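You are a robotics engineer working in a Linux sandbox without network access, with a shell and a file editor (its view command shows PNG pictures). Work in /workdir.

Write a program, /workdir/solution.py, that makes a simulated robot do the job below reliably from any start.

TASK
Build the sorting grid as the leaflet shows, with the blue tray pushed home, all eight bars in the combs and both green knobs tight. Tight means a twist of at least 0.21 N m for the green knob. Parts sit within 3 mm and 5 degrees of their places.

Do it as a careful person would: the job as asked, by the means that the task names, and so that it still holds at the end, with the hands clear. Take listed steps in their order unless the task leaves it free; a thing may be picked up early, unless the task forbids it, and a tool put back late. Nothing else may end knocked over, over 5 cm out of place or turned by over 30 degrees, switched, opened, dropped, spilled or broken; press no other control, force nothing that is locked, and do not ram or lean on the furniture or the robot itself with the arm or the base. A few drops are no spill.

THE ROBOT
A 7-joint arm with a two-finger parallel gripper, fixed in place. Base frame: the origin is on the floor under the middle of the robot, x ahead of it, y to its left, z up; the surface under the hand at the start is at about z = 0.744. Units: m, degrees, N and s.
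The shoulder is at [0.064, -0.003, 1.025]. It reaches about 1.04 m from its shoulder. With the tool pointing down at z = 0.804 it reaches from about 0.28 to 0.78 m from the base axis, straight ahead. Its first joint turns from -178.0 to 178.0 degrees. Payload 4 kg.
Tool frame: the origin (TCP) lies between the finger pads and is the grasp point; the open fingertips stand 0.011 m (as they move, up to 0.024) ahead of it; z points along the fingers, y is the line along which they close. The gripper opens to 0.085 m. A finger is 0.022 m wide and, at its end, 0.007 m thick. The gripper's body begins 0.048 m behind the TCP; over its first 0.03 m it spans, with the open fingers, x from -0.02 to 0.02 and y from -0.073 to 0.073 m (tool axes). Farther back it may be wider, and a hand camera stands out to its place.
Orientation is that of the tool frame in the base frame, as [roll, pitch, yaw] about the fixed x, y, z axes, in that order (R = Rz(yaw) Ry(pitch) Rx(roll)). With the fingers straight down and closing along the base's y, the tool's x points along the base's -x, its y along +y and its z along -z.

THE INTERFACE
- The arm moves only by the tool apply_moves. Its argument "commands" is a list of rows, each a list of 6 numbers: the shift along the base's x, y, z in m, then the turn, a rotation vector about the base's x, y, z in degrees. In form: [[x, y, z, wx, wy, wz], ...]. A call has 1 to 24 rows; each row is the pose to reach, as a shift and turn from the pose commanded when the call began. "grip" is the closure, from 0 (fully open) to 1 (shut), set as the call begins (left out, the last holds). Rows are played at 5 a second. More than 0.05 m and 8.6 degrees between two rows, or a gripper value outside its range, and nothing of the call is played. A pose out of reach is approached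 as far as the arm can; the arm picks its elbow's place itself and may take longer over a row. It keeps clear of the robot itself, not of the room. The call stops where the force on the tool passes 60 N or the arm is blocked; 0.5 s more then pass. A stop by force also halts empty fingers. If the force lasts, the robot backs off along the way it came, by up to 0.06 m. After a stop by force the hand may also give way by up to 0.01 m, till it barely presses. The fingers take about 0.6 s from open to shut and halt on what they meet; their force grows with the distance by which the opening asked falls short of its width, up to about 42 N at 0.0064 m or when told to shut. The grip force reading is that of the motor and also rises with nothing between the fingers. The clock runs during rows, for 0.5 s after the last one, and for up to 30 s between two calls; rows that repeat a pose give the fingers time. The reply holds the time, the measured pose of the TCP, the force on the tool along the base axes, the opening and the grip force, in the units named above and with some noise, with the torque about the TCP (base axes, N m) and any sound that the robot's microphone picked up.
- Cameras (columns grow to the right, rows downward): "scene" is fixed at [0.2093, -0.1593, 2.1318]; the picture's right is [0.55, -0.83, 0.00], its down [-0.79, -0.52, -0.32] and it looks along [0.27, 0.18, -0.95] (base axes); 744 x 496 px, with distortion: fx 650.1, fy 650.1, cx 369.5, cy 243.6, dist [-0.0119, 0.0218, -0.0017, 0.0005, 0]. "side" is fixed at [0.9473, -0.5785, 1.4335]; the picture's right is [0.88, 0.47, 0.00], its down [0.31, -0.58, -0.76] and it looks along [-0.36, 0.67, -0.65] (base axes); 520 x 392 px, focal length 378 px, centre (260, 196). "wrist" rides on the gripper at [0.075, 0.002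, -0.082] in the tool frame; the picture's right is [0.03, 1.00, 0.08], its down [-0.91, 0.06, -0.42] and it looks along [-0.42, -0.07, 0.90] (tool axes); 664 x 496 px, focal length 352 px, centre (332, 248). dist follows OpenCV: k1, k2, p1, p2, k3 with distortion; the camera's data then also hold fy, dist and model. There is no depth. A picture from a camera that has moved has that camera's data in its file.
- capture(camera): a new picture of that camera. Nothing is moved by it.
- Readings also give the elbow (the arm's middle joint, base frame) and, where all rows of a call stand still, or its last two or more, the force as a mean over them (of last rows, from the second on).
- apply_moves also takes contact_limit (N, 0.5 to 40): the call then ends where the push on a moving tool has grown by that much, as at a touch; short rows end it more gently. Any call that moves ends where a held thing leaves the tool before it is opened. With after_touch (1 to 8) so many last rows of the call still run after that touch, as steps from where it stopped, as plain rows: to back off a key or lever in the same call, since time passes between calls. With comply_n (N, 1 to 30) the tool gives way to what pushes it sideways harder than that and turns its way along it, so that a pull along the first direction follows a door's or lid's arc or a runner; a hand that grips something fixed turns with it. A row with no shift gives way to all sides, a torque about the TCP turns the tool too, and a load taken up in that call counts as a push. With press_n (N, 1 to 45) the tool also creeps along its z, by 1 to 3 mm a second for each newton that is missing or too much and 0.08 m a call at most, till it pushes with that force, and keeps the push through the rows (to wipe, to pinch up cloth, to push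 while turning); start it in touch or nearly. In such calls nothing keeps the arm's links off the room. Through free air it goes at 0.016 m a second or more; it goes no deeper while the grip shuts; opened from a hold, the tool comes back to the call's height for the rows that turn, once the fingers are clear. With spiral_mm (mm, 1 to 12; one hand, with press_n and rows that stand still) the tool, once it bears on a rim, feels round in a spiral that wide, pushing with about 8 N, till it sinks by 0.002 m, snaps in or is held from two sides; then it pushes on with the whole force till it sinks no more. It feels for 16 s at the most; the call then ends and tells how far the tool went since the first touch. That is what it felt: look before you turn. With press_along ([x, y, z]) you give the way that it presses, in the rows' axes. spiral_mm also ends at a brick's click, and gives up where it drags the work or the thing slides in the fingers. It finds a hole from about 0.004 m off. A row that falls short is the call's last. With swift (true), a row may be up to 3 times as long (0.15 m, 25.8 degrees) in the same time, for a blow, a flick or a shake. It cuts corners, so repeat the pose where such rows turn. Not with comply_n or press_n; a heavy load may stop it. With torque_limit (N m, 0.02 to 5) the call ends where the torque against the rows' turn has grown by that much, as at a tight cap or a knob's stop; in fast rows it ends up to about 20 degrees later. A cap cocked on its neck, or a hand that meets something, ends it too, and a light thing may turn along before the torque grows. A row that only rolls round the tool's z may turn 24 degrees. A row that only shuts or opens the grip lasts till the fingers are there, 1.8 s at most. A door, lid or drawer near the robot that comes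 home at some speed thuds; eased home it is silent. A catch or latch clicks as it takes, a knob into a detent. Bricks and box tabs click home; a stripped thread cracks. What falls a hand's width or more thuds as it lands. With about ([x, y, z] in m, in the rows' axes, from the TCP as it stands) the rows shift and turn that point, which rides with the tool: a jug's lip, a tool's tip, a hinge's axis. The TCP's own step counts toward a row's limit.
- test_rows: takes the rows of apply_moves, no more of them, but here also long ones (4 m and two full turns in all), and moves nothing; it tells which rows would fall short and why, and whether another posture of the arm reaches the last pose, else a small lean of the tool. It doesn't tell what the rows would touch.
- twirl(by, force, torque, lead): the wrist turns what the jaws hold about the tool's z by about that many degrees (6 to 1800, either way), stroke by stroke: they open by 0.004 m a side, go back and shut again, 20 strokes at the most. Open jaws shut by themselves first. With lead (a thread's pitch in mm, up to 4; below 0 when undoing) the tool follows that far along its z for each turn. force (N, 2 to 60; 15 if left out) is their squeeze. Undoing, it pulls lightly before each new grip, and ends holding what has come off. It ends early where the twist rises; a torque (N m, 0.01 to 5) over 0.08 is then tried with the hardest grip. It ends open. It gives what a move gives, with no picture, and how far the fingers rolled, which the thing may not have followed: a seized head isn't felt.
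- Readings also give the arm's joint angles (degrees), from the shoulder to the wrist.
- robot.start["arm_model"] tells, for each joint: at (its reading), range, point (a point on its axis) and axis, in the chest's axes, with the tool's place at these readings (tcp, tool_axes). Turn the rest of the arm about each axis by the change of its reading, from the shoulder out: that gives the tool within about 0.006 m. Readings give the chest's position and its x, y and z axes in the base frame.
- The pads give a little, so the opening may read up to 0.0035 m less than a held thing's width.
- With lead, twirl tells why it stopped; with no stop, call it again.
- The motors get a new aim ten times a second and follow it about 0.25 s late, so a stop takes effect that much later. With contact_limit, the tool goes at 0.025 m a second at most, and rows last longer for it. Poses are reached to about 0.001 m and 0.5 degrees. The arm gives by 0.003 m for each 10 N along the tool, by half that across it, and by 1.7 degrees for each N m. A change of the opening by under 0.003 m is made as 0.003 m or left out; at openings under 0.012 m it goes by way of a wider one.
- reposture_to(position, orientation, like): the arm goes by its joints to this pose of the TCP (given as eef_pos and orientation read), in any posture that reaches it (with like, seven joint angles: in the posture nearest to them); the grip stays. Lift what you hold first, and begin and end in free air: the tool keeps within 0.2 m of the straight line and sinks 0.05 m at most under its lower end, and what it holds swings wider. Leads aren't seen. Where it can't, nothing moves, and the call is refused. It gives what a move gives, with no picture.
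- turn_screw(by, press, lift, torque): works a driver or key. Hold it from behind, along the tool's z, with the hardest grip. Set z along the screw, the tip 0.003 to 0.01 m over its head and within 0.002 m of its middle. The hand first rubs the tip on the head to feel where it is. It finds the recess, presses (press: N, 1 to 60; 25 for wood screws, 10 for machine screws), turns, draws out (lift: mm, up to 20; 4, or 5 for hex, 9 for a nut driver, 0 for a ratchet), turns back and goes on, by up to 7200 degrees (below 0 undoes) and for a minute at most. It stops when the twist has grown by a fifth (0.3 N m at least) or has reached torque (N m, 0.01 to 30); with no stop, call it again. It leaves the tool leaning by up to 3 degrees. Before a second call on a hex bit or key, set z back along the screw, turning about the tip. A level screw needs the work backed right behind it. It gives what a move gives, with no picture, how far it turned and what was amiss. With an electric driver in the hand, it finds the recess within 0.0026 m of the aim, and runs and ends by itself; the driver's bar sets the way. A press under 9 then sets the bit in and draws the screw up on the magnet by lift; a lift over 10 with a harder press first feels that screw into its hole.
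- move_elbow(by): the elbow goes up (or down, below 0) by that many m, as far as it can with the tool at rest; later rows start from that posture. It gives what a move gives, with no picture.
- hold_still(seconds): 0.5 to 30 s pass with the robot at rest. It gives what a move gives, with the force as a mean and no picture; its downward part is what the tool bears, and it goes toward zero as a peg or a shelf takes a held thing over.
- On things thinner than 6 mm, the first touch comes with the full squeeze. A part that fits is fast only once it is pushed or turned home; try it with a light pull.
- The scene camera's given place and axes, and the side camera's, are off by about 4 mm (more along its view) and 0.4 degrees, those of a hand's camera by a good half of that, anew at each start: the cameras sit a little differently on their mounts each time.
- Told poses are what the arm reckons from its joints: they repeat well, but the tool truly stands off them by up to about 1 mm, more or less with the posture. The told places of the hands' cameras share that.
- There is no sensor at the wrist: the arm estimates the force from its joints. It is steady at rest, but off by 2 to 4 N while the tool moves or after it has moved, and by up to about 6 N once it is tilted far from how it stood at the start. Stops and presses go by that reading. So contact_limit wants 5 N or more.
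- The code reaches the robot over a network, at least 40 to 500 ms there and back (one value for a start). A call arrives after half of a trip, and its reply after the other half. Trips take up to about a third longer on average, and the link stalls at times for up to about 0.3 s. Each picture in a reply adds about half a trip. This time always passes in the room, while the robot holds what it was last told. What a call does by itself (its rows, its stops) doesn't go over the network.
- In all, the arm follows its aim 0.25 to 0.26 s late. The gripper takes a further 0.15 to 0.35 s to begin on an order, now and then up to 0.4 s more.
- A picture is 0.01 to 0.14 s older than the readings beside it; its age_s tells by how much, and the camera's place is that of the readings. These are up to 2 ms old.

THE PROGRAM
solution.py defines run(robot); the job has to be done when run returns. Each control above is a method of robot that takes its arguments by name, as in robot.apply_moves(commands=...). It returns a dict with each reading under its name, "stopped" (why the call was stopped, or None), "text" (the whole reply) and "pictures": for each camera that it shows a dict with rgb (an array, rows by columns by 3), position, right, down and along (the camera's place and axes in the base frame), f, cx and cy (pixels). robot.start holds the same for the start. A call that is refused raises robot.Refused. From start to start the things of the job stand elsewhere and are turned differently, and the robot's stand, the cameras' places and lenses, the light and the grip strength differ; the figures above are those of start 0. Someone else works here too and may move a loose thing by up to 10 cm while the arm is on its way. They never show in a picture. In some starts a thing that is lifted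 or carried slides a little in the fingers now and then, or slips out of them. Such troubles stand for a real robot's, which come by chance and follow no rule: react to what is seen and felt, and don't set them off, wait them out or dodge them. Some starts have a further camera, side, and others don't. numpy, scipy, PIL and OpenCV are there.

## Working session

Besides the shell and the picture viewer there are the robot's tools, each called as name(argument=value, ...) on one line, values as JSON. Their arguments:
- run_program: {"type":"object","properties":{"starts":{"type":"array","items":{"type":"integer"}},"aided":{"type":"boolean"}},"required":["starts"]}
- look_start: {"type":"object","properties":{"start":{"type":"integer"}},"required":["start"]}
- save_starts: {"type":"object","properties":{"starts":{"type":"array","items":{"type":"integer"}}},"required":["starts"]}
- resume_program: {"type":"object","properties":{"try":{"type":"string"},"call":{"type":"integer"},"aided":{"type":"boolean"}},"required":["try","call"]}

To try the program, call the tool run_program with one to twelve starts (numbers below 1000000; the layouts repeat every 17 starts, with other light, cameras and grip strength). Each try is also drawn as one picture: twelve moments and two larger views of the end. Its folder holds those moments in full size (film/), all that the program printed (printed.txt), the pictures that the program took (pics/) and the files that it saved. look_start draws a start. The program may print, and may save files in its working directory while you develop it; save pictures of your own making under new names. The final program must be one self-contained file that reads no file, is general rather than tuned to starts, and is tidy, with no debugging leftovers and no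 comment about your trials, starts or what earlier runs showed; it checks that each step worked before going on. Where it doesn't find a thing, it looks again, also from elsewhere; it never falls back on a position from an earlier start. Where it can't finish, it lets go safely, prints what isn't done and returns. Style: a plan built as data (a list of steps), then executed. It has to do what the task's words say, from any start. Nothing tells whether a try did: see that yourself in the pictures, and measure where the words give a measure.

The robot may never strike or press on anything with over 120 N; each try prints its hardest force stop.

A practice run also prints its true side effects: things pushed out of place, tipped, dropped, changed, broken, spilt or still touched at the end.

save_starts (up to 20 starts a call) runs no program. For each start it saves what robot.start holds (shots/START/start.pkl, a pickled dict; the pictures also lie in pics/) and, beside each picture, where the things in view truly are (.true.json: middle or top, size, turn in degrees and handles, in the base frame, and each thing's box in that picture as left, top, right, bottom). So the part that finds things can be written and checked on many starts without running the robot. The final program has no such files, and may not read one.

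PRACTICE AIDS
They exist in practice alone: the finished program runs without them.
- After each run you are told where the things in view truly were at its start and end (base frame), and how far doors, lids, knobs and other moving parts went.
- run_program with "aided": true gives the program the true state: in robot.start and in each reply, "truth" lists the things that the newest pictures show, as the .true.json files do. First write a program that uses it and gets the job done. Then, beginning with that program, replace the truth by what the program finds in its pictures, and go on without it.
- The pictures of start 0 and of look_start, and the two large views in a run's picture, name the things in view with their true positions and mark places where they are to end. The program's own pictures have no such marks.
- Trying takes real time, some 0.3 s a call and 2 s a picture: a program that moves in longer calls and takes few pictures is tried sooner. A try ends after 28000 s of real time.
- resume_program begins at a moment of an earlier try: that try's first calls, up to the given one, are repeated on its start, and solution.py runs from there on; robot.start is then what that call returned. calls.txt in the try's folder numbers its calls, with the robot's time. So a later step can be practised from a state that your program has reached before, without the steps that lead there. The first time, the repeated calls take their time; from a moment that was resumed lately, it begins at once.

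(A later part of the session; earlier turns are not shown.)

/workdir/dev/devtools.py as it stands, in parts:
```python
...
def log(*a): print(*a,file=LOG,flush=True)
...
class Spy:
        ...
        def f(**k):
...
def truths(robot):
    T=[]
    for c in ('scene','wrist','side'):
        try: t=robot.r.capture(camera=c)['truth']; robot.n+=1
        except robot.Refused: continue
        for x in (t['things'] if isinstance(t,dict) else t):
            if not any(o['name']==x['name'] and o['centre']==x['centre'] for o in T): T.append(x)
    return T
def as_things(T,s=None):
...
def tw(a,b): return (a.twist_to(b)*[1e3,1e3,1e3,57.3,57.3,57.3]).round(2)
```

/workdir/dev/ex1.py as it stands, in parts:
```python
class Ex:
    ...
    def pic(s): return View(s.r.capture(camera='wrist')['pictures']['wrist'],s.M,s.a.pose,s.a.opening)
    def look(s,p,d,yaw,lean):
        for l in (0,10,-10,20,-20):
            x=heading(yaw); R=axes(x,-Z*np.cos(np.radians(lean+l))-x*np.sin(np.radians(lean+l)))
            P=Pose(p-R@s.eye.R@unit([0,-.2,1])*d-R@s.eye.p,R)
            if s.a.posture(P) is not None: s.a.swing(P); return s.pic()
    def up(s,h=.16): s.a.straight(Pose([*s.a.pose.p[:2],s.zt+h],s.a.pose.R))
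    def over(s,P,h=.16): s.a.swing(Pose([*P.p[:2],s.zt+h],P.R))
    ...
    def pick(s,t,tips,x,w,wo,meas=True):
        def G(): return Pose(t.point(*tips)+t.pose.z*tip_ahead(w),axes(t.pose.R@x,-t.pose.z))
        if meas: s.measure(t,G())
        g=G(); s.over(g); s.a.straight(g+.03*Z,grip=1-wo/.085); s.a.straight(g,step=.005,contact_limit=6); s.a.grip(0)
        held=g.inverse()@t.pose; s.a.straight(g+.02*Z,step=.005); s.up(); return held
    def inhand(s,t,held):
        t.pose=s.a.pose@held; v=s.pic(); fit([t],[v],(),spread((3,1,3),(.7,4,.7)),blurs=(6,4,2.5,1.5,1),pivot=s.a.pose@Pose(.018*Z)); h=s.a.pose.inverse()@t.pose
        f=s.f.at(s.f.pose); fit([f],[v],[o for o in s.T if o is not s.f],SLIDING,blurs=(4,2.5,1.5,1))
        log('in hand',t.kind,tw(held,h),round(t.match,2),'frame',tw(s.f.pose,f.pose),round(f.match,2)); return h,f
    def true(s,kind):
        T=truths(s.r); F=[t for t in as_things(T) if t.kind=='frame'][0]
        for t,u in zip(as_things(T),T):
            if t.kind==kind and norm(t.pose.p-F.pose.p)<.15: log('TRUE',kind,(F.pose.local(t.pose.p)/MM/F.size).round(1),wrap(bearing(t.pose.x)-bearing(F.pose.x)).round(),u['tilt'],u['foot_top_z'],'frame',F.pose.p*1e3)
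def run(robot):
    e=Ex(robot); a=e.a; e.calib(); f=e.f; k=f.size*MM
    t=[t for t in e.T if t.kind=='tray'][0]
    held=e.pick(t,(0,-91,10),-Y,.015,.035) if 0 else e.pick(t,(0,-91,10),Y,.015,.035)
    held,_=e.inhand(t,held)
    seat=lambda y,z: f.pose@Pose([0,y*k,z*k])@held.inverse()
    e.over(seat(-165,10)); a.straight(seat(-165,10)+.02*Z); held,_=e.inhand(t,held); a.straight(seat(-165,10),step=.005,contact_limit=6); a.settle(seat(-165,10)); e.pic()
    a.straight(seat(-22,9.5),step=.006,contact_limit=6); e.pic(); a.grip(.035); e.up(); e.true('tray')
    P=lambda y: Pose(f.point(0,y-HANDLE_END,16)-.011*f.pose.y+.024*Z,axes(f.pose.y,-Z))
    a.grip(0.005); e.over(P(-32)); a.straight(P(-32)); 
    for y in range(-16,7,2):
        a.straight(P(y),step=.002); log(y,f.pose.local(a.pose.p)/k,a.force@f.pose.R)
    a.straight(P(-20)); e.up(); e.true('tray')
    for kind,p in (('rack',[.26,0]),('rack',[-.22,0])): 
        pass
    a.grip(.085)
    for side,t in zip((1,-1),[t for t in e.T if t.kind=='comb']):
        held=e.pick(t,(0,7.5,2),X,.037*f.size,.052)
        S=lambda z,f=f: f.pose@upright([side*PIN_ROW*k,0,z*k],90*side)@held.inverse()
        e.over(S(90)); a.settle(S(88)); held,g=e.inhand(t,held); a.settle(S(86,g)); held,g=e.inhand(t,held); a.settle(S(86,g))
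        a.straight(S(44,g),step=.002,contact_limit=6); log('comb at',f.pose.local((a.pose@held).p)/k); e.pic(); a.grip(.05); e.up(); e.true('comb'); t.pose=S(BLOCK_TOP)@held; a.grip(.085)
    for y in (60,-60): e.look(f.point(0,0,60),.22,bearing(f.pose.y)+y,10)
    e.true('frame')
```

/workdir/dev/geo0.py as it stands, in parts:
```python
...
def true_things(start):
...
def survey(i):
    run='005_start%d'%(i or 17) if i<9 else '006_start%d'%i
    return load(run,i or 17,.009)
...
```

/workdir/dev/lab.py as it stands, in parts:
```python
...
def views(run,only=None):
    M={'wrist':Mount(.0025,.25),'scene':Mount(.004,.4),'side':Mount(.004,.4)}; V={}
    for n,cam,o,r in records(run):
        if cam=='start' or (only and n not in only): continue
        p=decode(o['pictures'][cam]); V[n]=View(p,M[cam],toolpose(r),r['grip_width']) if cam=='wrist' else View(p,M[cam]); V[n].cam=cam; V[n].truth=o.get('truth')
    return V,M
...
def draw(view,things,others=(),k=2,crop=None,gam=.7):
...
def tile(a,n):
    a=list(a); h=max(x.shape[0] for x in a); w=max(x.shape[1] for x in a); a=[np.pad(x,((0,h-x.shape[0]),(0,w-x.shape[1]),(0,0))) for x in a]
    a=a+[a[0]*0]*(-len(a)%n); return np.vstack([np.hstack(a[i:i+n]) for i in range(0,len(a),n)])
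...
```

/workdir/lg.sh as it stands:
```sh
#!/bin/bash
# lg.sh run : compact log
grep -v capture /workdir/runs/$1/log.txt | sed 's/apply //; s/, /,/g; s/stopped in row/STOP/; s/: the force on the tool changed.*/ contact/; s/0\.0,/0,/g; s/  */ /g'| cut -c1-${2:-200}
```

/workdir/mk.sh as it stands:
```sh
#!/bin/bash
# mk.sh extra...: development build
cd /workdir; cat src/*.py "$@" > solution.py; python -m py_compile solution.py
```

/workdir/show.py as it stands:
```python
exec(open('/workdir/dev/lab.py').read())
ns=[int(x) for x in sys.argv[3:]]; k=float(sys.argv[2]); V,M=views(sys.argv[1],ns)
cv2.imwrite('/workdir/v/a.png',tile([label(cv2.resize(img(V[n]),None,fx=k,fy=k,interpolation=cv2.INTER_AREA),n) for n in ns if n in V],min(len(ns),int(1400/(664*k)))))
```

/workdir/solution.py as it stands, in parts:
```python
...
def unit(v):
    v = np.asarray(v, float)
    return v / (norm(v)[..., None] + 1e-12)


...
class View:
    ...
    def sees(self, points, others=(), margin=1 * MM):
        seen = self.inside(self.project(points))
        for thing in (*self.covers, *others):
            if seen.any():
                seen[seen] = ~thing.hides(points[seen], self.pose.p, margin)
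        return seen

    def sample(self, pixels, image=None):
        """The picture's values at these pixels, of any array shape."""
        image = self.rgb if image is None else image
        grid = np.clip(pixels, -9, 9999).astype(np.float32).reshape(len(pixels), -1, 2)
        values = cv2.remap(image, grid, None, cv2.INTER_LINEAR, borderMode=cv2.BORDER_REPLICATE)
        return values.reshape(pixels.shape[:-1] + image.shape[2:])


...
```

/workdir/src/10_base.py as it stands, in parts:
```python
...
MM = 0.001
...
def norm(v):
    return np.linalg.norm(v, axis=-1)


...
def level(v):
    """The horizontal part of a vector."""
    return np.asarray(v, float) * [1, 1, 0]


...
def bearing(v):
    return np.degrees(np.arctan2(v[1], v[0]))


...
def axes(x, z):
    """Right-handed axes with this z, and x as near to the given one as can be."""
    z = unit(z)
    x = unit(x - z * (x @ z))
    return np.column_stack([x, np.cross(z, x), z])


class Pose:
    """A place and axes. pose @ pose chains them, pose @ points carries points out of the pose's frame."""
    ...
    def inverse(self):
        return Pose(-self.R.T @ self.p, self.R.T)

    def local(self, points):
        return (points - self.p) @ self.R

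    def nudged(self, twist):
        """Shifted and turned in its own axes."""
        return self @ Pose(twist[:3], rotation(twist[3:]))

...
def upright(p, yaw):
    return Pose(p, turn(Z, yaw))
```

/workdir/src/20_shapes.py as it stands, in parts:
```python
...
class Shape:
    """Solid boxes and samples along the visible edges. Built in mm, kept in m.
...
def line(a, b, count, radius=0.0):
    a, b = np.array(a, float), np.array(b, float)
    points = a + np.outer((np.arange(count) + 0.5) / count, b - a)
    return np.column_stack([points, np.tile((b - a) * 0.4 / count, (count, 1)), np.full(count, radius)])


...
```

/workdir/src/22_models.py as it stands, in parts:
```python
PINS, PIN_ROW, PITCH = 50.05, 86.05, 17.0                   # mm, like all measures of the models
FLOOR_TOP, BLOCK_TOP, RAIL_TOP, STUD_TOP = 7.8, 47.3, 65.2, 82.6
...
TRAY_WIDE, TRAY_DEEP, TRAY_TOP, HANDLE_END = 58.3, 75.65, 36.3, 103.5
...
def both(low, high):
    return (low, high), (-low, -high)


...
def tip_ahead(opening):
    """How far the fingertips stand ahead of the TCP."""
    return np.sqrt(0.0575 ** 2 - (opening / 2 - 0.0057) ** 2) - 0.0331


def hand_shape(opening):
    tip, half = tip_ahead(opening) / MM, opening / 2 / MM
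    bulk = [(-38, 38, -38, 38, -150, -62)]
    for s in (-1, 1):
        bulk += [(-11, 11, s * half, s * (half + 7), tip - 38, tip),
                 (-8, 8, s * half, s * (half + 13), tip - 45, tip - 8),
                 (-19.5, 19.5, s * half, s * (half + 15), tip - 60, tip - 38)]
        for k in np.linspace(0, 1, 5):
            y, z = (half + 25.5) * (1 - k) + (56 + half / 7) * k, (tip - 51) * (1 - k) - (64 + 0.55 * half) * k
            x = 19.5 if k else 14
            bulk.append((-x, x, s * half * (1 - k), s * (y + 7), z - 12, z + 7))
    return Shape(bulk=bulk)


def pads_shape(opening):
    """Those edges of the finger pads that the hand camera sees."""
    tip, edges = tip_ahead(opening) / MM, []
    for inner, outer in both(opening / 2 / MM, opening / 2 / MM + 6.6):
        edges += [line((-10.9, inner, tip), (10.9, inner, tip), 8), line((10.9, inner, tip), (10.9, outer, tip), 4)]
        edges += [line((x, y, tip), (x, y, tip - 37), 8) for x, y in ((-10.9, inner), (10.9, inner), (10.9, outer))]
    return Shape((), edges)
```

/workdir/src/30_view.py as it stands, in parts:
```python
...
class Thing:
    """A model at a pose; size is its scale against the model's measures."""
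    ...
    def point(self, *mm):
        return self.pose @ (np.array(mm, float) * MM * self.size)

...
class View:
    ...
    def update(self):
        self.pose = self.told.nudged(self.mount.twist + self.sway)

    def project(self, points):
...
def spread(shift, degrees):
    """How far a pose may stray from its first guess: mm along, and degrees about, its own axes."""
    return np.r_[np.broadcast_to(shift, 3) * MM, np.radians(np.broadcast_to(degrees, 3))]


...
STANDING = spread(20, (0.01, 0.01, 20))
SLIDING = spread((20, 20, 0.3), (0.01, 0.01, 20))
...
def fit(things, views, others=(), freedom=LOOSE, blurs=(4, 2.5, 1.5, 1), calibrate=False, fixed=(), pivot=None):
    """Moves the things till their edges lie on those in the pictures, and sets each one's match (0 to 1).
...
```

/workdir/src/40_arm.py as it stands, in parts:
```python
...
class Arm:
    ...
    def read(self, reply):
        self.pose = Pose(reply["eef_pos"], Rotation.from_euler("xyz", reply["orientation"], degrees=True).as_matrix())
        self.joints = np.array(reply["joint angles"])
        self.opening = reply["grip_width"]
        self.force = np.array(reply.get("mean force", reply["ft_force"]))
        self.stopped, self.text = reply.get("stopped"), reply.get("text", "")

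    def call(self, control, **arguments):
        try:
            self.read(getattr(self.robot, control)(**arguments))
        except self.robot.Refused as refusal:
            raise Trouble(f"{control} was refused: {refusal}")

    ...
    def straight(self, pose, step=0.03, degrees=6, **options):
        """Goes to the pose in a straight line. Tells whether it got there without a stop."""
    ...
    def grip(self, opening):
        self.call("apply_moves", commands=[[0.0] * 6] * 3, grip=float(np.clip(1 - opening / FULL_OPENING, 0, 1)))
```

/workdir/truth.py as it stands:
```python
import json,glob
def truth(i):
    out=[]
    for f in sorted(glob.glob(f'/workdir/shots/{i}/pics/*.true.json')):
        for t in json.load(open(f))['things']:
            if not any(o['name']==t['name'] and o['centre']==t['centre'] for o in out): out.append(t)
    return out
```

View /workdir/v/a.png

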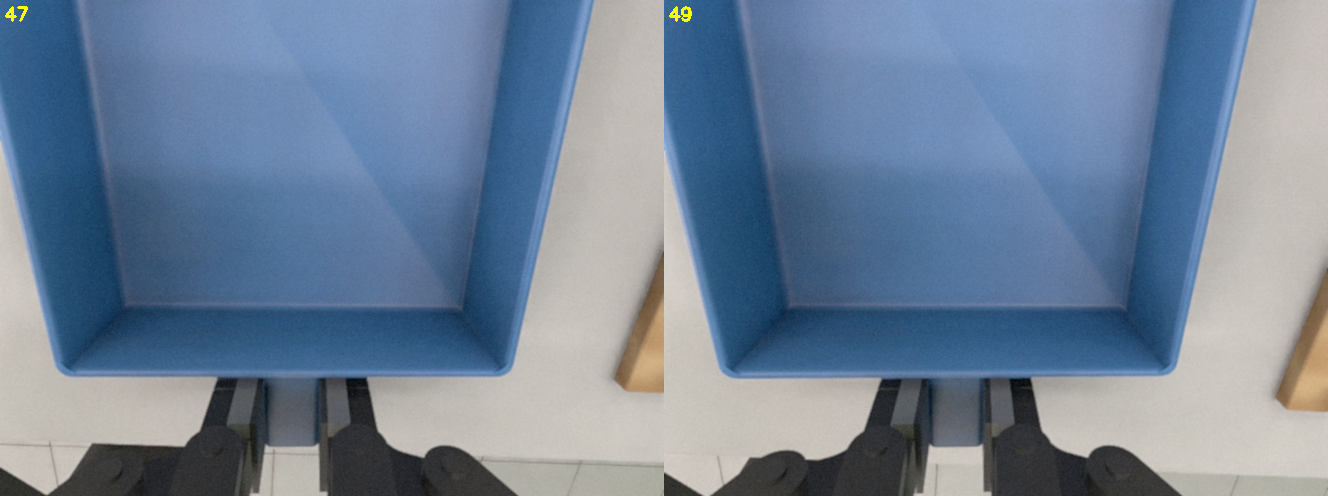

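```bash
cd /workdir && cat > /tmp/a.py <<'EOF'
exec(open('/workdir/dev/lab.py').read())
V,M=views('010_start3'); M['wrist'].twist[:]=np.array([1.8,.65,.46,.01,-.28,.29])/[1e3,1e3,1e3,57,57,57]
for v in V.values(): v.update()
s=.9725; F=Thing('frame',upright([.568,.313,.747],-44).nudged(np.array([.72e-3,.96e-3,-.26e-3,0,0,.18/57])),s)
H=Pose(np.array([0,-91,10])*MM*s+Z*tip_ahead(.015),axes(Y,-Z)).inverse()
ims=[]
for n in (36,39,47,49):
    v=V[n]; t=Thing('tray',v.tool@H,s)
    fit([t],[v],(),spread(3,3),blurs=(8,6,4,2.5,1.5,1,1,1),pivot=v.tool@Pose(.018*Z))
    print(n,tw(v.tool@H,t.pose),t.match,tw(F.pose,t.pose),F.pose.local(t.point(0,TRAY_DEEP,0))/MM/s)
    ims.append(draw(v,[t],k=1))
pads=Thing('pads',V[7].tool,shape=pads_shape(.0852)); m=copy.copy(V[7]); m.rgb=np.mean([V[n].rgb for n in range(7,24,2)],0)
P=draw(m,[pads],k=4); c=(m.project(pads.pose@[[0,-.045,-.008],[0,.045,-.008]])*4).astype(int)
cv2.imwrite('v/a.png',tile([ims[2],cv2.resize(draw(V[47],[t],k=3)[800:1296,100:764],(664,496))]+[P[y-250:y+246,x-332:x+332] for x,y in c],2))
EOF
python /tmp/a.py
```

```text
36 [ 1.22 -0.91 -0.08 -0.99  0.45 -1.12] 0.40146548580728697 [  20.15 -213.41  126.99    1.04    1.61  -79.98] [  95.22 -206.28  130.29]
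39 [ 0.64 -1.   -0.3  -0.81 -0.59 -0.11] 0.46181407533089025 [  -0.65 -160.94   29.6     0.2    -0.78    1.1 ] [ -2.12 -89.85  30.69]
47 [ 0.4  -0.99 -0.5  -0.89 -0.58 -0.03] 0.46459064775804393 [  -1.18 -159.85   10.14    0.21   -0.08    0.29] [ -1.61 -88.72  10.71]
49 [-0.17 -0.94 -0.29 -0.74 -0.25  0.15] 0.4705895190572798 [  -2.46 -152.26    9.      0.06    0.35    0.67] [ -3.42 -80.92   9.34]
```

View /workdir/v/a.png

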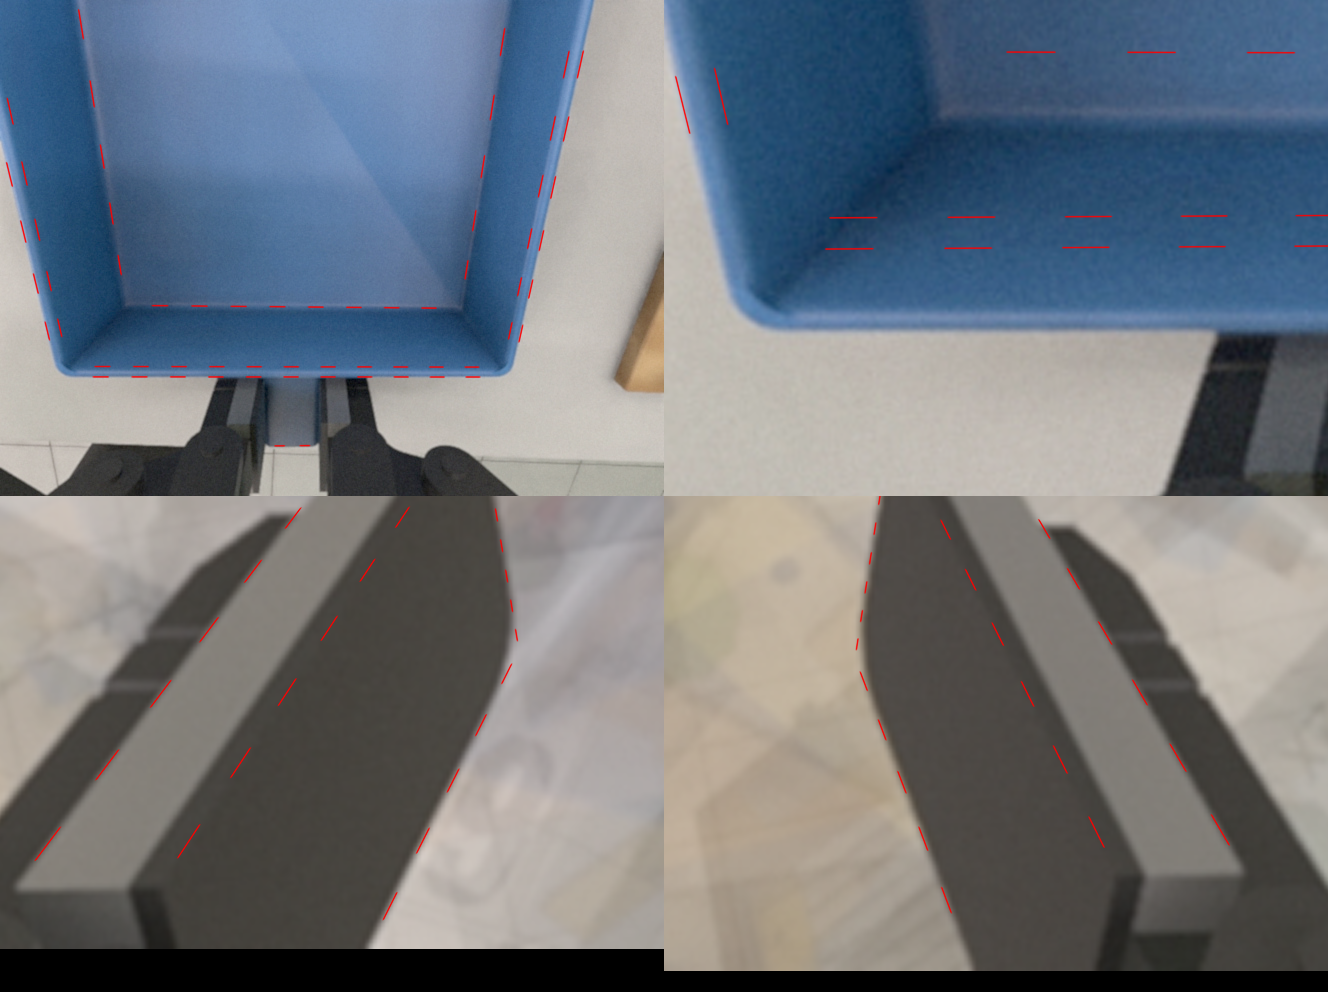

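```bash
cd /workdir && python - <<'EOF'
s=open('/workdir/src/22_models.py').read()
a=s.index("    for inner, outer in both(opening")
s=s[:a]+'''    for s in (-1, 1):
        inner, seam, outer = s * (opening / 2 / MM + np.array([0, 1.3, 6.6]))
        edges += [line((-6, inner, tip), (6, inner, tip), 8), line((10.9, seam, tip - 37), (10.9, outer, tip - 37), 3)]
        edges += [line((x, y, tip - 7), (x, y, tip - 33), 8) for x, y in ((-10.9, inner), (10.9, seam), (10.9, outer))]
    return Shape((), edges)
'''
open('/workdir/src/22_models.py','w').write(s)
s=open('/workdir/dev/ex1.py').read()
s=s[:s.index('def run(robot)')]
open('/workdir/dev/exlib.py','w').write(s)
EOF
cat > dev/ex2.py <<'EOF'
def run(robot):
    e=Ex(robot); a=e.a; e.M.twist[:]=np.array([1.8,.65,.46,.01,-.28,.29])/[1e3,1e3,1e3,57,57,57]
    e.T=as_things(truths(e.r),.9725); f=e.f=[t for t in e.T if t.kind=='frame'][0]; e.zt=f.pose.p[2]; k=f.size*MM
    fit([f],[e.pic(),e.look(f.point(0,0,60),.22,bearing(f.pose.y)+60,10)],e.T,STANDING)
    t=[t for t in e.T if t.kind=='tray'][0]
    e.over(Pose(t.point(0,-91,10),axes(t.pose.y,-Z)))
    for ax in (0,1,2):
        p0=a.pose.p; out=[]
        for d in [.25]*8+[-.25]*12:
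            r=[0.]*6; r[ax]=d*MM; a.call('apply_moves',commands=[r]); out.append((a.pose.p-p0)*1e3)
        log('axis',ax); log(np.array(out).T.round(1))
    fit([t],[e.pic()],e.T,SLIDING)
    held=e.pick(t,(0,-92,10),Y,.015,.035,False)
    held,_=e.inhand(t,held)
    seat=lambda y,z: f.pose@Pose([0,y*k,z*k])@held.inverse()
    a.straight(seat(-180,10)+.02*Z); held,_=e.inhand(t,held); a.straight(seat(-180,10),step=.005,contact_limit=6)
    for y in (-174,-168,-163,-159,-150,-130,-80,-22):
        nose=f.pose.local(a.pose@held@[0,TRAY_DEEP*k,0]); log('nose',nose/k,tw(f.pose,a.pose@held)[3:])
        d=(np.array([0,y+TRAY_DEEP,9.5])*k-nose)*[.6,1,.6]
        if not a.straight(a.pose+f.pose.R@d,step=.006,contact_limit=6): break
    e.pic(); a.grip(.035); e.up(); e.true('tray')
    P=lambda y: Pose(f.point(0,y-HANDLE_END,16)-.011*f.pose.y+.024*Z,axes(f.pose.y,-Z))
    a.grip(0.003); a.straight(P(-32)+.1*Z); a.straight(P(-32)); 
    for y in range(-16,5,2):
        a.straight(P(y),step=.002); log(y,f.pose.local(a.pose.p)/k,a.force@f.pose.R)
    a.straight(P(-20)); e.up(); e.true('tray'); a.grip(.085)
    bars=sorted([t for t in e.T if t.kind=='bar'],key=lambda t:norm(t.pose.p-a.shoulder))
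    for i,t in enumerate(bars[1:6]):
        held=e.pick(t,(0,0,-4),X*np.sign(t.pose.x@level(t.pose.p-a.shoulder)),.012,.028)
        sg=np.sign(held.x[0]); S=lambda z,f=f: f.pose@upright([0,(3.5-i)*PITCH*k,z*k],90-90*sg)@held.inverse()
        e.over(S(90)); a.straight(S(85)); held,g=e.inhand(t,held); a.straight(S(78)); 
        a.straight(S(70.5 if i<3 else 66),step=.002,contact_limit=6); log('bar at',f.pose.local((a.pose@held).p)/k); e.pic(); a.grip(.017); e.up(); e.true('bar'); t.pose=S(58.5)@held; a.grip(.085)
    for side,t in zip((1,-1),[t for t in e.T if t.kind=='strip']):
        held=e.pick(t,(0,7.5,2),X,.037*f.size,.052)
        S=lambda z,f=f: f.pose@upright([side*PIN_ROW*k,0,z*k],90*side)@held.inverse()
        e.over(S(90)); a.straight(S(95)); held,g=e.inhand(t,held); a.straight(S(88)); held,g=e.inhand(t,held); a.straight(S(85))
        a.straight(S(62),step=.002,contact_limit=6); log('strip at',f.pose.local((a.pose@held).p)/k); e.pic(); a.grip(.05); e.up(); e.true('strip'); t.pose=S(RAIL_TOP)@held; a.grip(.085)
    for side,t in zip((1,-1),[t for t in e.T if t.kind=='knob']):
        t.pose=upright(t.pose.p,bearing(t.pose.p))
        held=e.pick(t,(0,0,8),X,.03,.045)
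        S=lambda z,f=f: f.pose@upright([side*PIN_ROW*k,0,z*k],90+side*60)@held.inverse()
        e.over(S(90)); a.straight(S(95)); held,g=e.inhand(t,held); held=Pose(held.p,axes(X,-Z)); a.straight(S(88)); a.straight(S(85))
        a.straight(S(74),step=.002,contact_limit=6); log('knob at',f.pose.local((a.pose@held).p)/k); e.pic(); e.true('knob')
        for n in range(2):
            a.call('twirl',by=720,force=15,torque=.35,lead=1.25); log(a.text); e.true('knob')
        a.grip(.05); e.up(); e.true('knob'); a.grip(.085)
    for y in (60,-60): e.look(f.point(0,0,60),.22,bearing(f.pose.y)+y,10)
EOF
./mk.sh dev/devtools.py dev/exlib.py dev/ex2.py
```

```text
(no output)
```

resume_program(try="010_start3", call=147, aided=true)

```text
start 3: the program ran to its end; ended at 786 s after 361 calls; force stops 0; side effects: none; picture: runs/011_start3/film.png
truly, at the start (base frame, m): brown grid frame middle [0.568, 0.313, 0.787], turned -44.0 degrees; blue catch tray middle [0.425, 0.153, 0.765], turned -123.0 degrees; black comb middle [0.195, 0.298, 0.756], turned -140.0 degrees; yellow clamp strip middle [0.287, 0.371, 0.768], turned 61.0 degrees; grid bar middle [0.689, 0.117, 0.769], turned 139.0 degrees; grid bar middle [0.716, 0.148, 0.769], turned 139.0 degrees; grid bar middle [0.743, 0.179, 0.769], turned 139.0 degrees; grid bar middle [0.367, 0.43, 0.753], turned 132.0 degrees; black comb middle [0.631, -0.126, 0.762], turned 4.0 degrees; yellow clamp strip middle [0.619, 0.069, 0.768], turned 32.0 degrees; grid bar middle [0.386, 0.515, 0.769], turned 127.0 degrees; grid bar middle [0.419, 0.539, 0.769], turned 127.0 degrees; grid bar middle [0.552, -0.003, 0.761], turned 154.0 degrees; grid bar middle [0.688, 0.06, 0.753], turned 138.0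 degrees; green knob middle [0.226, 0.459, 0.765], turned -118.0 degrees; green knob middle [0.531, -0.07, 0.757], turned -47.0 degrees
truly, at the end (base frame, m): brown grid frame middle [0.575, 0.32, 0.787], turned -44.0 degrees; blue catch tray middle [0.563, 0.308, 0.772], turned -44.0 degrees; black comb middle [0.631, 0.268, 0.803], turned -44.0 degrees; yellow clamp strip middle [0.613, 0.273, 0.816], turned -43.0 degrees; grid bar middle [0.57, 0.314, 0.805], turned 137.0 degrees; grid bar middle [0.717, 0.148, 0.769], turned 139.0 degrees; grid bar middle [0.743, 0.179, 0.769], turned 139.0 degrees; grid bar middle [0.61, 0.356, 0.806], turned -50.0 degrees; black comb middle [0.519, 0.373, 0.803], turned 136.0 degrees; yellow clamp strip middle [0.526, 0.357, 0.817], turned 136.0 degrees; grid bar middle [0.593, 0.337, 0.805], turned -43.0 degrees; grid bar middle [0.558, 0.303, 0.806], turned -43.0 degrees; grid bar middle [0.554, -0.001, 0.761], turned 154.0 degrees; grid bar middle [0.693, 0.066, 0.753], turned 139.0 degrees; green knob middle [0.225, 0.455, 0.765], turned -117.0 degrees; green knob middle [0.532, -0.062, 0.757], turned -43.0 degrees
```

```bash
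cd /workdir && r=$(ls runs | tail -1); echo $r; ./lg.sh $r 260 | grep -E -v '^ #|^(clock|eef|orient|ft_f|grasp_f|elbow|chest|joint)' | awk '!s[$0]++'; ./lg.sh $r 300| grep -E "STOP|\{'s|twirl"
```

```text
011_start3
axis 0
[[ 0.1 0.1 1.2 1.1 1.2 1.2 1.2 2.1 2. 1. 1.1 1. 1. 1. 0.4 0.4 0.3 0.3 0.3 -0.8]
 [ 0.2 0.2 0. 0. 0. 0.1 0. 0. 0. 0.1 0. 0. 0. 0. 0.2 0.2 0.2 0.2 0.2 0.2]
 [-0.1 -0.1 -0.1 -0.1 -0.1 -0.1 -0.1 -0.1 -0.1 -0.1 -0.1 -0.1 -0.1 -0.1 -0.1 0. 0. 0. 0. 0. ]]
axis 1
[[ 0.4 0.4 0.7 0.7 0.7 0.7 0.7 0.6 0.6 0.5 0.5 0.5 0.5 0.5 0.5 0.5 0.5 0.5 0.5 0.4]
 [-0.2 -0.2 0.8 0.7 0.7 0.7 0.7 1.7 1.7 0.7 0.8 0.8 0.8 0.8 -0.3 -0.2 -0.2 -0.2 -0.2 -1.2]
 [-0.2 -0.2 -0.1 -0.2 -0.1 -0.1 -0.1 -0.2 -0.3 -0.2 -0.1 -0.2 -0.2 -0.2 -0.2 -0.1 -0.2 -0.2 -0.2 -0.4]]
axis 2
[[ 0. -0.1 0. -0.1 -0.1 -0.1 -0.1 -0.1 -0.1 -0.1 -0.1 -0.1 -0.1 -0.1 -0.2 -0.2 -0.2 -0.2 -0.1 -0.1]
 [ 0.1 0.1 0.1 0. 0. 0. 0. 0. 0. 0. 0. 0. 0. -0.1 -0.1 -0.1 -0.1 -0.1 0. 0. ]
 [ 0.1 0. 0. 1. 0.9 0.9 0.9 0.9 0.9 0.9 0.9 0.9 0.9 0.1 0.1 0.1 0.1 0.1 -0.7 -0.7]]
in hand tray [-0.11 -0.9 0.02 0.42 -0.07 0.09] 0.48 frame [-0. -0. -0. 0. 0. -0.] 0.0
in hand tray [ 0.35 0.12 0.07 -0.13 -0.09 -0.04] 0.47 frame [-0. -0. -0. 0. 0. -0.] 0.0
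nose [ 1.13 -104.29 10.72] [-0.01 -0.06 -0.31]
nose [ 0.5 -98.75 9.69] [-0.01 -0.06 -0.31]
nose [ -0.04 -91.83 9.69] [-0.01 -0.06 -0.31]
nose [ 0.68 -87.55 9.28] [-0.01 -0.06 -0.31]
nose [ 0.23 -84.13 9.18] [-0.01 -0.06 -0.31]
nose [ -0.32 -73.79 9.38] [-0.01 -0.06 -0.31]
nose [ 0.3 -53.59 10.1 ] [-0.01 -0.06 -0.31]
nose [-0.04 -4.42 8.97] [-0.01 -0.06 -0.31]
TRUE tray [ -1.4 -23. 7.7] 0.0 0 [0.755,0.79] frame [569. 314. 747.]
-16 [ -0.39 -130.81 40.93] [-0.75 -2.53 0.8 ]
-14 [ 0.3 -128.72 41.34] [-1.67 -2.31 0.6 ]
-12 [ 0.33 -126.68 40.31] [-1.3 -1.82 0.2 ]
-10 [ -0.36 -124.63 41.13] [-1.59 -2.24 0. ]
-8 [ 0.48 -122.25 40.93] [-1.64 -0.89 -0.1 ]
-6 [ -0.02 -121.87 39.8 ] [-1.16 -1.96 -0.1 ]
-4 [ -0.62 -118.74 41.55] [-2.45 -2.79 0.9 ]
-2 [ 0.25 -118.32 40.52] [-2.01 -5.84 1.9 ]
0 [ -0.04 -118.31 39.59] [ -3.52 -11.61 2.5 ]
2 [ 0.04 -118.09 39.59] [ -3.93 -19.1 4.2 ]
4 [ 0.56 -108.58 39.59] [ -2.38 -15.52 3.1 ]
TRUE tray [-0.3 -3.4 7.7] 0.0 0 [0.755,0.79] frame [575. 320. 747.]
measured bar [ -0.13 -2.42 -14.3 -0. 24.14 0.81] 0.35
in hand bar [ 0.36 0.26 0.93 0.01 -7.67 0.38] 0.64 frame [ 1.46 2.3 -0.1 0. 0. 0.09] 0.28
bar at [ 0.4 60.2 72.87]
TRUE bar [ 0.1 47.2 65.7] -3.0 42 [0.797,0.826] frame [575. 320. 747.]
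measured bar [-0.06 -1.25 -6.26 0. -8.87 0.2 ] 0.59
in hand bar [-0.23 0.58 2.72 0.01 4.64 -0.37] 0.52 frame [ 1.22 2.15 -0.32 0. -0. 0.36] 0.32
bar at [ 0.71 43.49 72.86]
TRUE bar [ 0.9 50.8 60.6] -6.0 43 [0.798,0.815] frame [575. 320. 747.]
TRUE bar [ 1.2 25.4 59.5] 1.0 27 [0.798,0.813] frame [575. 320. 747.]
measured bar [ 0.04 -3.42 -10.69 -0. 15.39 1.49] 0.43
in hand bar [ 0.04 0.01 -0.18 0. -0.87 -0.28] 0.23 frame [ 1.02 2.05 -0.44 0. -0. 0.21] 0.33
bar at [-0.4 25.24 71.37]
measured bar [ 0.06 -0.71 -5.45 0. 8.33 0.1 ] 0.53
in hand bar [ 0.28 -0.37 1.98 -0.01 -5.76 -0.18] 0.5 frame [ 1.02 0.03 -0.27 -0. -0. 0.16] 0.22
bar at [ 0.33 9.04 68.54]
TRUE bar [ 0.6 -8. 59.5] -179.0 45 [0.797,0.814] frame [575. 320. 747.]
measured bar [ 0.01 -2.74 -16.66 0. -0.47 -0.36] 0.46
in hand bar [-0.13 1.8 -2.23 0.04 6.09 0.62] 0.4 frame [ 0.99 2.16 -0.23 0. -0. 0.21] 0.37
bar at [-0.04 -7.74 68.45]
TRUE bar [ -0.4 -24.7 60.6] 1.0 12 [0.799,0.812] frame [575. 320. 747.]
measured strip [-1.08 -0.58 0.07 -0.32 0.15 -0.11] 0.91
in hand strip [-0.29 -0. 0. -0.4 -0.19 0.12] 0.64 frame [ 0.91 0.55 0.01 -0. 0. 0.12] 0.41
in hand strip [ 0.15 0.11 -0.13 -0.25 -0.08 -0.07] 0.66 frame [ 0.77 0.95 -0.01 0. -0. -0.09] 0.37
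strip at [86.39 0.35 82.69]
TRUE strip [69.1 -7.5 66.7] 91.0 0 [0.812,0.821] frame [575. 320. 747.]
measured strip [-0.4 -0.6 -0.72 -0. 0.19 0.28] 0.93
in hand strip [-0.42 0.19 0.35 -0.16 -0.19 -0.08] 0.67 frame [-1.19 0.39 0.05 0. 0. -0.96] 0.14
in hand strip [ 0.27 -0.17 0.01 -0.39 0.03 0.1 ] 0.69 frame [-0.88 0.26 0.03 0. 0. -1.2 ] 0.16
strip at [-86.36 1.09 82.98]
TRUE strip [-71.5 -9.2 73.9] -89.0 26 [0.812,0.837] frame [575. 320. 747.]
measured knob [ 0.45 0.11 11.89 -0. -0. 0. ] 0.49
in hand knob [ 0.19 0.03 -0.13 -0. 0.1 -0. ] 0.09 frame [-5.24 1.93 -0.37 0. -0. 0.17] 0.31
knob at [85.34 0.01 73.68]
mean force: [-0.62,-2.17,0.83]
moment: [0.33,-0.26,0.09]
grip_width: 0.0
fingers rolled: 0.0
strokes: 0
stopped: the jaws are shut,and hold nothing
mean force: [-0.6,-2.18,0.8]
moment: [0.35,-0.26,0.08]
measured knob [ 1.06 1.15 12.19 -0. -0. 0. ] 0.5
in hand knob [-1.92 -0.28 -0.01 0.03 5.02 0. ] 0.32 frame [-1.15 2.21 -0.08 -0. -0. 0.16] 0.33
knob at [-86.28 0.38 74.93]
mean force: [-1.1,0.67,2.15]
moment: [-0.08,-0.26,0.18]
mean force: [-0.95,0.84,1.39]
 # 108 (2,[-18.1,-18.0,1.1,0.2,-0.1,-0.0]) t356/93 [483.2 225.8 790. ] F [-2. -0.8 0.3] w1.9 STOP 2: the held thing left the tool; the commanded pose is now the measured one {'stopped in row 2': 'the held thing left the tool; the commanded pose is now the measured one'}
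 # 122 (8,[-0.4,-0.1,-30.5,-0.1,0.4,0.1]) {'contact_limit': 6} t383/111 [362.6 437.8 773. ] F [-2.8 -0.9 2.1] w28.1 STOP 6 contact
 # 170 (8,[0.8,-0,-30.3,0.1,0.1,0.0]) {'contact_limit': 6} t473/198 [686.2 66.6 778.3] F [-0.4 -1.2 1.7] w28.1 STOP 6 contact
 # 171 (3,[0,0,0,0,0,0.0]) {'grip': 1.0} t474/200 [687.8 67.5 784.2] F [-0.8 -0.9 4.8] w0.0 STOP 2: the held thing left the tool; the commanded pose is now the measured one {'stopped in row 2': 'the held thing left the tool; the commanded pose is now the measured one'}
 # 218 (8,[-0.5,0.1,-30.2,-0.1,-0.1,-0.1]) {'contact_limit': 6} t552/268 [421.2 540.7 776.3] F [-2. -2.8 2.1] w28.1 STOP 8 contact
 # 226 (7,[-0,-0.1,-10.9,-0,0,0.0]) {'contact_limit': 6} t570/287 [560.9 308.3 836.1] F [-1.7 -1.1 2. ] w11.2 STOP 7 contact
 # 252 (13,[-0.4,-0.1,-22.7,0.2,0.2,0.1]) {'contact_limit': 6} t617/330 [624.8 260.3 852.5] F [-2.3 -2.1 1.8] w36.0 STOP 5 contact
 # 278 (12,[-0,-0.5,-21.9,-0.1,0.1,-0.1]) {'contact_limit': 6} t670/380 [514.2 367.3 852.3] F [-2.6 -1.9 0.9] w36.0 STOP 4 contact
 # 308 twirl {'by': 720,'force': 15,'torque': 0.35,'lead': 1.25} t721/423 [628.7 255.5 850.2] F [-0.6 -2.2 0.8] w0.0 [24 52 0 60 0 67 82] the jaws are shut,and hold nothing {'fingers rolled': 0,'strokes': 0}
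 # 312 twirl {'by': 720,'force': 15,'torque': 0.35,'lead': 1.25} t724/427 [628.7 255.5 850.2] F [-0.6 -2.2 0.8] w0.0 [24 52 0 60 0 67 82] the jaws are shut,and hold nothing {'fingers rolled': 0,'strokes': 0}
 # 344 twirl {'by': 720,'force': 15,'torque': 0.35,'lead': 1.25} t765/470 [510.8 371.7 851.2] F [-1.1 0.7 2.2] w0.0 [ 40 47 1 72 -1 61 -52] the jaws are shut,and hold nothing {'fingers rolled': 0,'strokes': 0}
 # 348 twirl {'by': 720,'force': 15,'torque': 0.35,'lead': 1.25} t767/479 [510.8 371.7 851.2] F [-1. 0.8 1.4] w0.0 [ 40 47 1 72 -1 61 -52] the jaws are shut,and hold nothing {'fingers rolled': 0,'strokes': 0}
```

```bash
cd /workdir && grep capture runs/011_start3/log.txt | awk '{printf "%s ",$2}'; python - <<'EOF'
import re
L=open('/workdir/runs/011_start3/log.txt').read().split('\n')
for i,l in enumerate(L):
    if l.startswith(('measured bar','in hand bar')): print(L[i-1].split()[1],l[:12])
EOF
python show.py 011_start3 .7 119 143 167 151 200 360 
```

```text
1 5 7 69 76 78 88 115 117 119 128 131 139 141 143 152 155 163 165 167 176 179 187 189 191 200 203 211 213 215 224 227 235 237 239 248 250 253 261 263 265 274 276 279 287 289 291 300 304 323 325 327 336 340 359 361 119 measured bar
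128 in hand bar 
143 measured bar
152 in hand bar 
167 measured bar
176 in hand bar 
191 measured bar
200 in hand bar 
215 measured bar
224 in hand bar 
```

```bash
cd /workdir && python show.py 011_start3 .7 119 143 167 152 227 361
```

```text
(no output)
```

View /workdir/v/a.png

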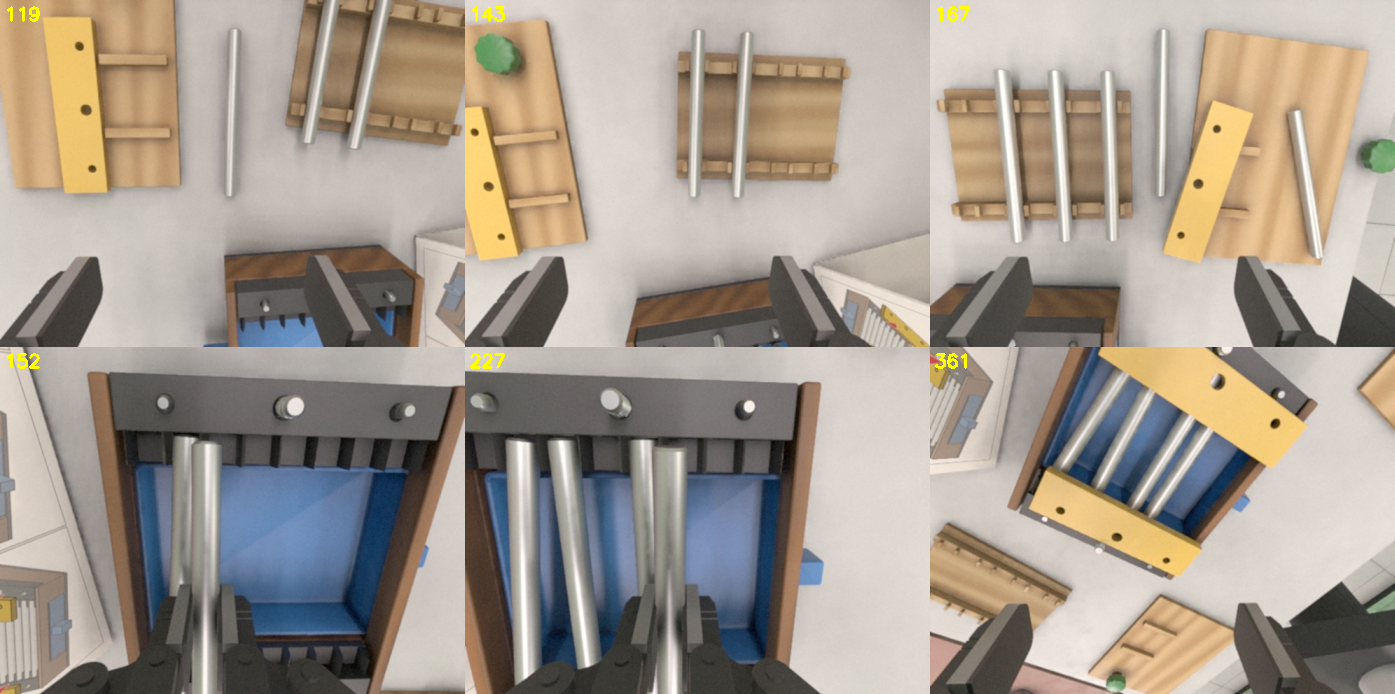

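```bash
cd /workdir
cat > /tmp/a.py <<'EOF'
exec(open('/workdir/dev/lab.py').read())
V,M=views('011_start3',[119,143,167,361]); M['wrist'].twist[:]=np.array([1.8,.65,.46,.01,-.28,.29])/[1e3,1e3,1e3,57,57,57]
for v in V.values(): v.update()
s=.9725
def hit(v,px,z):
    d=v.pose.R@np.r_[(np.array(px)-v.centre)/v.focal,1]; return v.pose.p+d*(.7468+z*s*MM-v.pose.p[2])/d[2]
def orth(v,a,b,z):
    a,b=hit(v,a,z),hit(v,b,z); P=upright(a,bearing(b-a)); g=np.stack([*np.meshgrid(np.arange(-20,230,.5),np.arange(170,-20,-.5)),np.zeros((380,500))],-1)
    im=np.ascontiguousarray((255*(v.sample(v.project(P@(g*s*MM)))[:,:,::-1]/255)**.7).astype(np.uint8))
    for x in range(0,220,10):
        for y in range(0,170,10): cv2.circle(im,(2*x+40,340-2*y),1 if x%50 or y%50 else 2,(255,0,0),-1)
    return im
cv2.imwrite('v/a.png',np.hstack([orth(V[119],(180/.7,185/.7),(176/.7,0),8),orth(V[143],(213/.7,178/.7),(365/.7,180/.7),8),orth(V[167],(277/.7,30/.7),(253/.7,200/.7),8)]))
print([(round(truth(i)[0]['size'][0]/.194,3),[t['size'] for t in truth(i) if 'bar' in t['name']][0][:2]) for i in range(17)])
EOF
python /tmp/a.py
cat > /tmp/b.py <<'EOF'
exec(open('/workdir/dev/geo0.py').read())
R={}
for i in range(17):
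    V,M=survey(i); V=[v for v in V if v.cam=='wrist']; T=true_things(i); s=T[0].size
    px=np.concatenate([v.rgb[::8,::8].reshape(-1,3) for v in V]); w=np.median(px[px.min(1)>np.median(px.min(1))],0)
    ws=np.array([np.median(p[p.min(1)>np.median(p.min(1))],0) for v in V for p in [v.rgb[::8,::8].reshape(-1,3)]])
    if i<6: print(i,w,ws.std(0),(ws/ws[:,1:2]).std(0))
    P={'frame floor':[T[0].point(x,y,8) for x in(-20,20) for y in(-20,20)],'frame top':[T[0].point(x,y,47) for x in(-75,75) for y in(-25,25)]}
    for t in T[1:]: P.setdefault(t.kind,[]).extend([t.point(x,0,{'tray':3,'comb':17,'strip':9}[t.kind]) for x in(-25,25)])
    for t in truth(i):
        if 'knob' in t['name']: P.setdefault('knob',[]).append(np.array(t['centre'])+.009*Z)
    for k,p in P.items():
        p=np.array(p); c=np.concatenate([v.sample(v.project(p))[v.sees(p)&(unit(v.pose.p-p)[:,2]>.8)] for v in V]); c=np.log((c+4)/(w+4))
        f=np.c_[c[:,0]-c[:,1],c[:,2]-c[:,1],c[:,1]]; R.setdefault(k,[]).append(np.median(f,0))
for k,r in R.items(): print(k,np.min(r,0),np.median(r,0),np.max(r,0))
EOF
python /tmp/b.py
```

```text
[(0.948, [0.138, 0.011]), (1.077, [0.157, 0.013]), (1.005, [0.147, 0.012]), (0.974, [0.142, 0.012]), (1.057, [0.154, 0.013]), (1.067, [0.156, 0.013]), (0.964, [0.14, 0.012]), (0.923, [0.135, 0.011]), (0.943, [0.138, 0.011]), (1.0, [0.146, 0.012]), (1.041, [0.152, 0.012]), (0.974, [0.143, 0.012]), (1.005, [0.147, 0.012]), (1.072, [0.157, 0.013]), (1.052, [0.154, 0.013]), (1.062, [0.155, 0.013]), (0.964, [0.141, 0.012])]
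0 [191. 190. 179.] [8.926 9.918 9.924] [0.015 0.    0.008]
1 [170. 188. 195.] [ 9.283 12.069 11.629] [0.012 0.    0.013]
2 [208. 220. 206.] [ 9.738 11.573 11.373] [0.01  0.    0.007]
3 [178. 170. 162.] [8.336 8.014 8.183] [0.008 0.    0.006]
4 [156. 146. 140.] [13.604 11.056 10.062] [0.031 0.    0.015]
5 [181. 180. 166.] [13.864 16.033 15.31 ] [0.017 0.    0.009]
frame floor [-0.034  0.047 -0.946] [-0.005  0.065 -0.779] [ 0.011  0.09  -0.546]
frame top [ 0.21  -0.311 -0.753] [ 0.258 -0.206 -0.606] [ 0.322 -0.093 -0.365]
tray [-0.6    0.36  -0.626] [-0.463  0.422 -0.412] [-0.278  0.62  -0.148]
comb [-0.037 -0.005 -1.135] [-0.02   0.036 -0.913] [ 0.004  0.055 -0.759]
strip [ 0.011 -1.308 -0.033] [ 0.125 -0.658  0.141] [ 0.222 -0.514  0.292]
knob [-0.771 -0.548 -0.374] [-0.538 -0.391 -0.232] [-0.428 -0.287  0.071]
```

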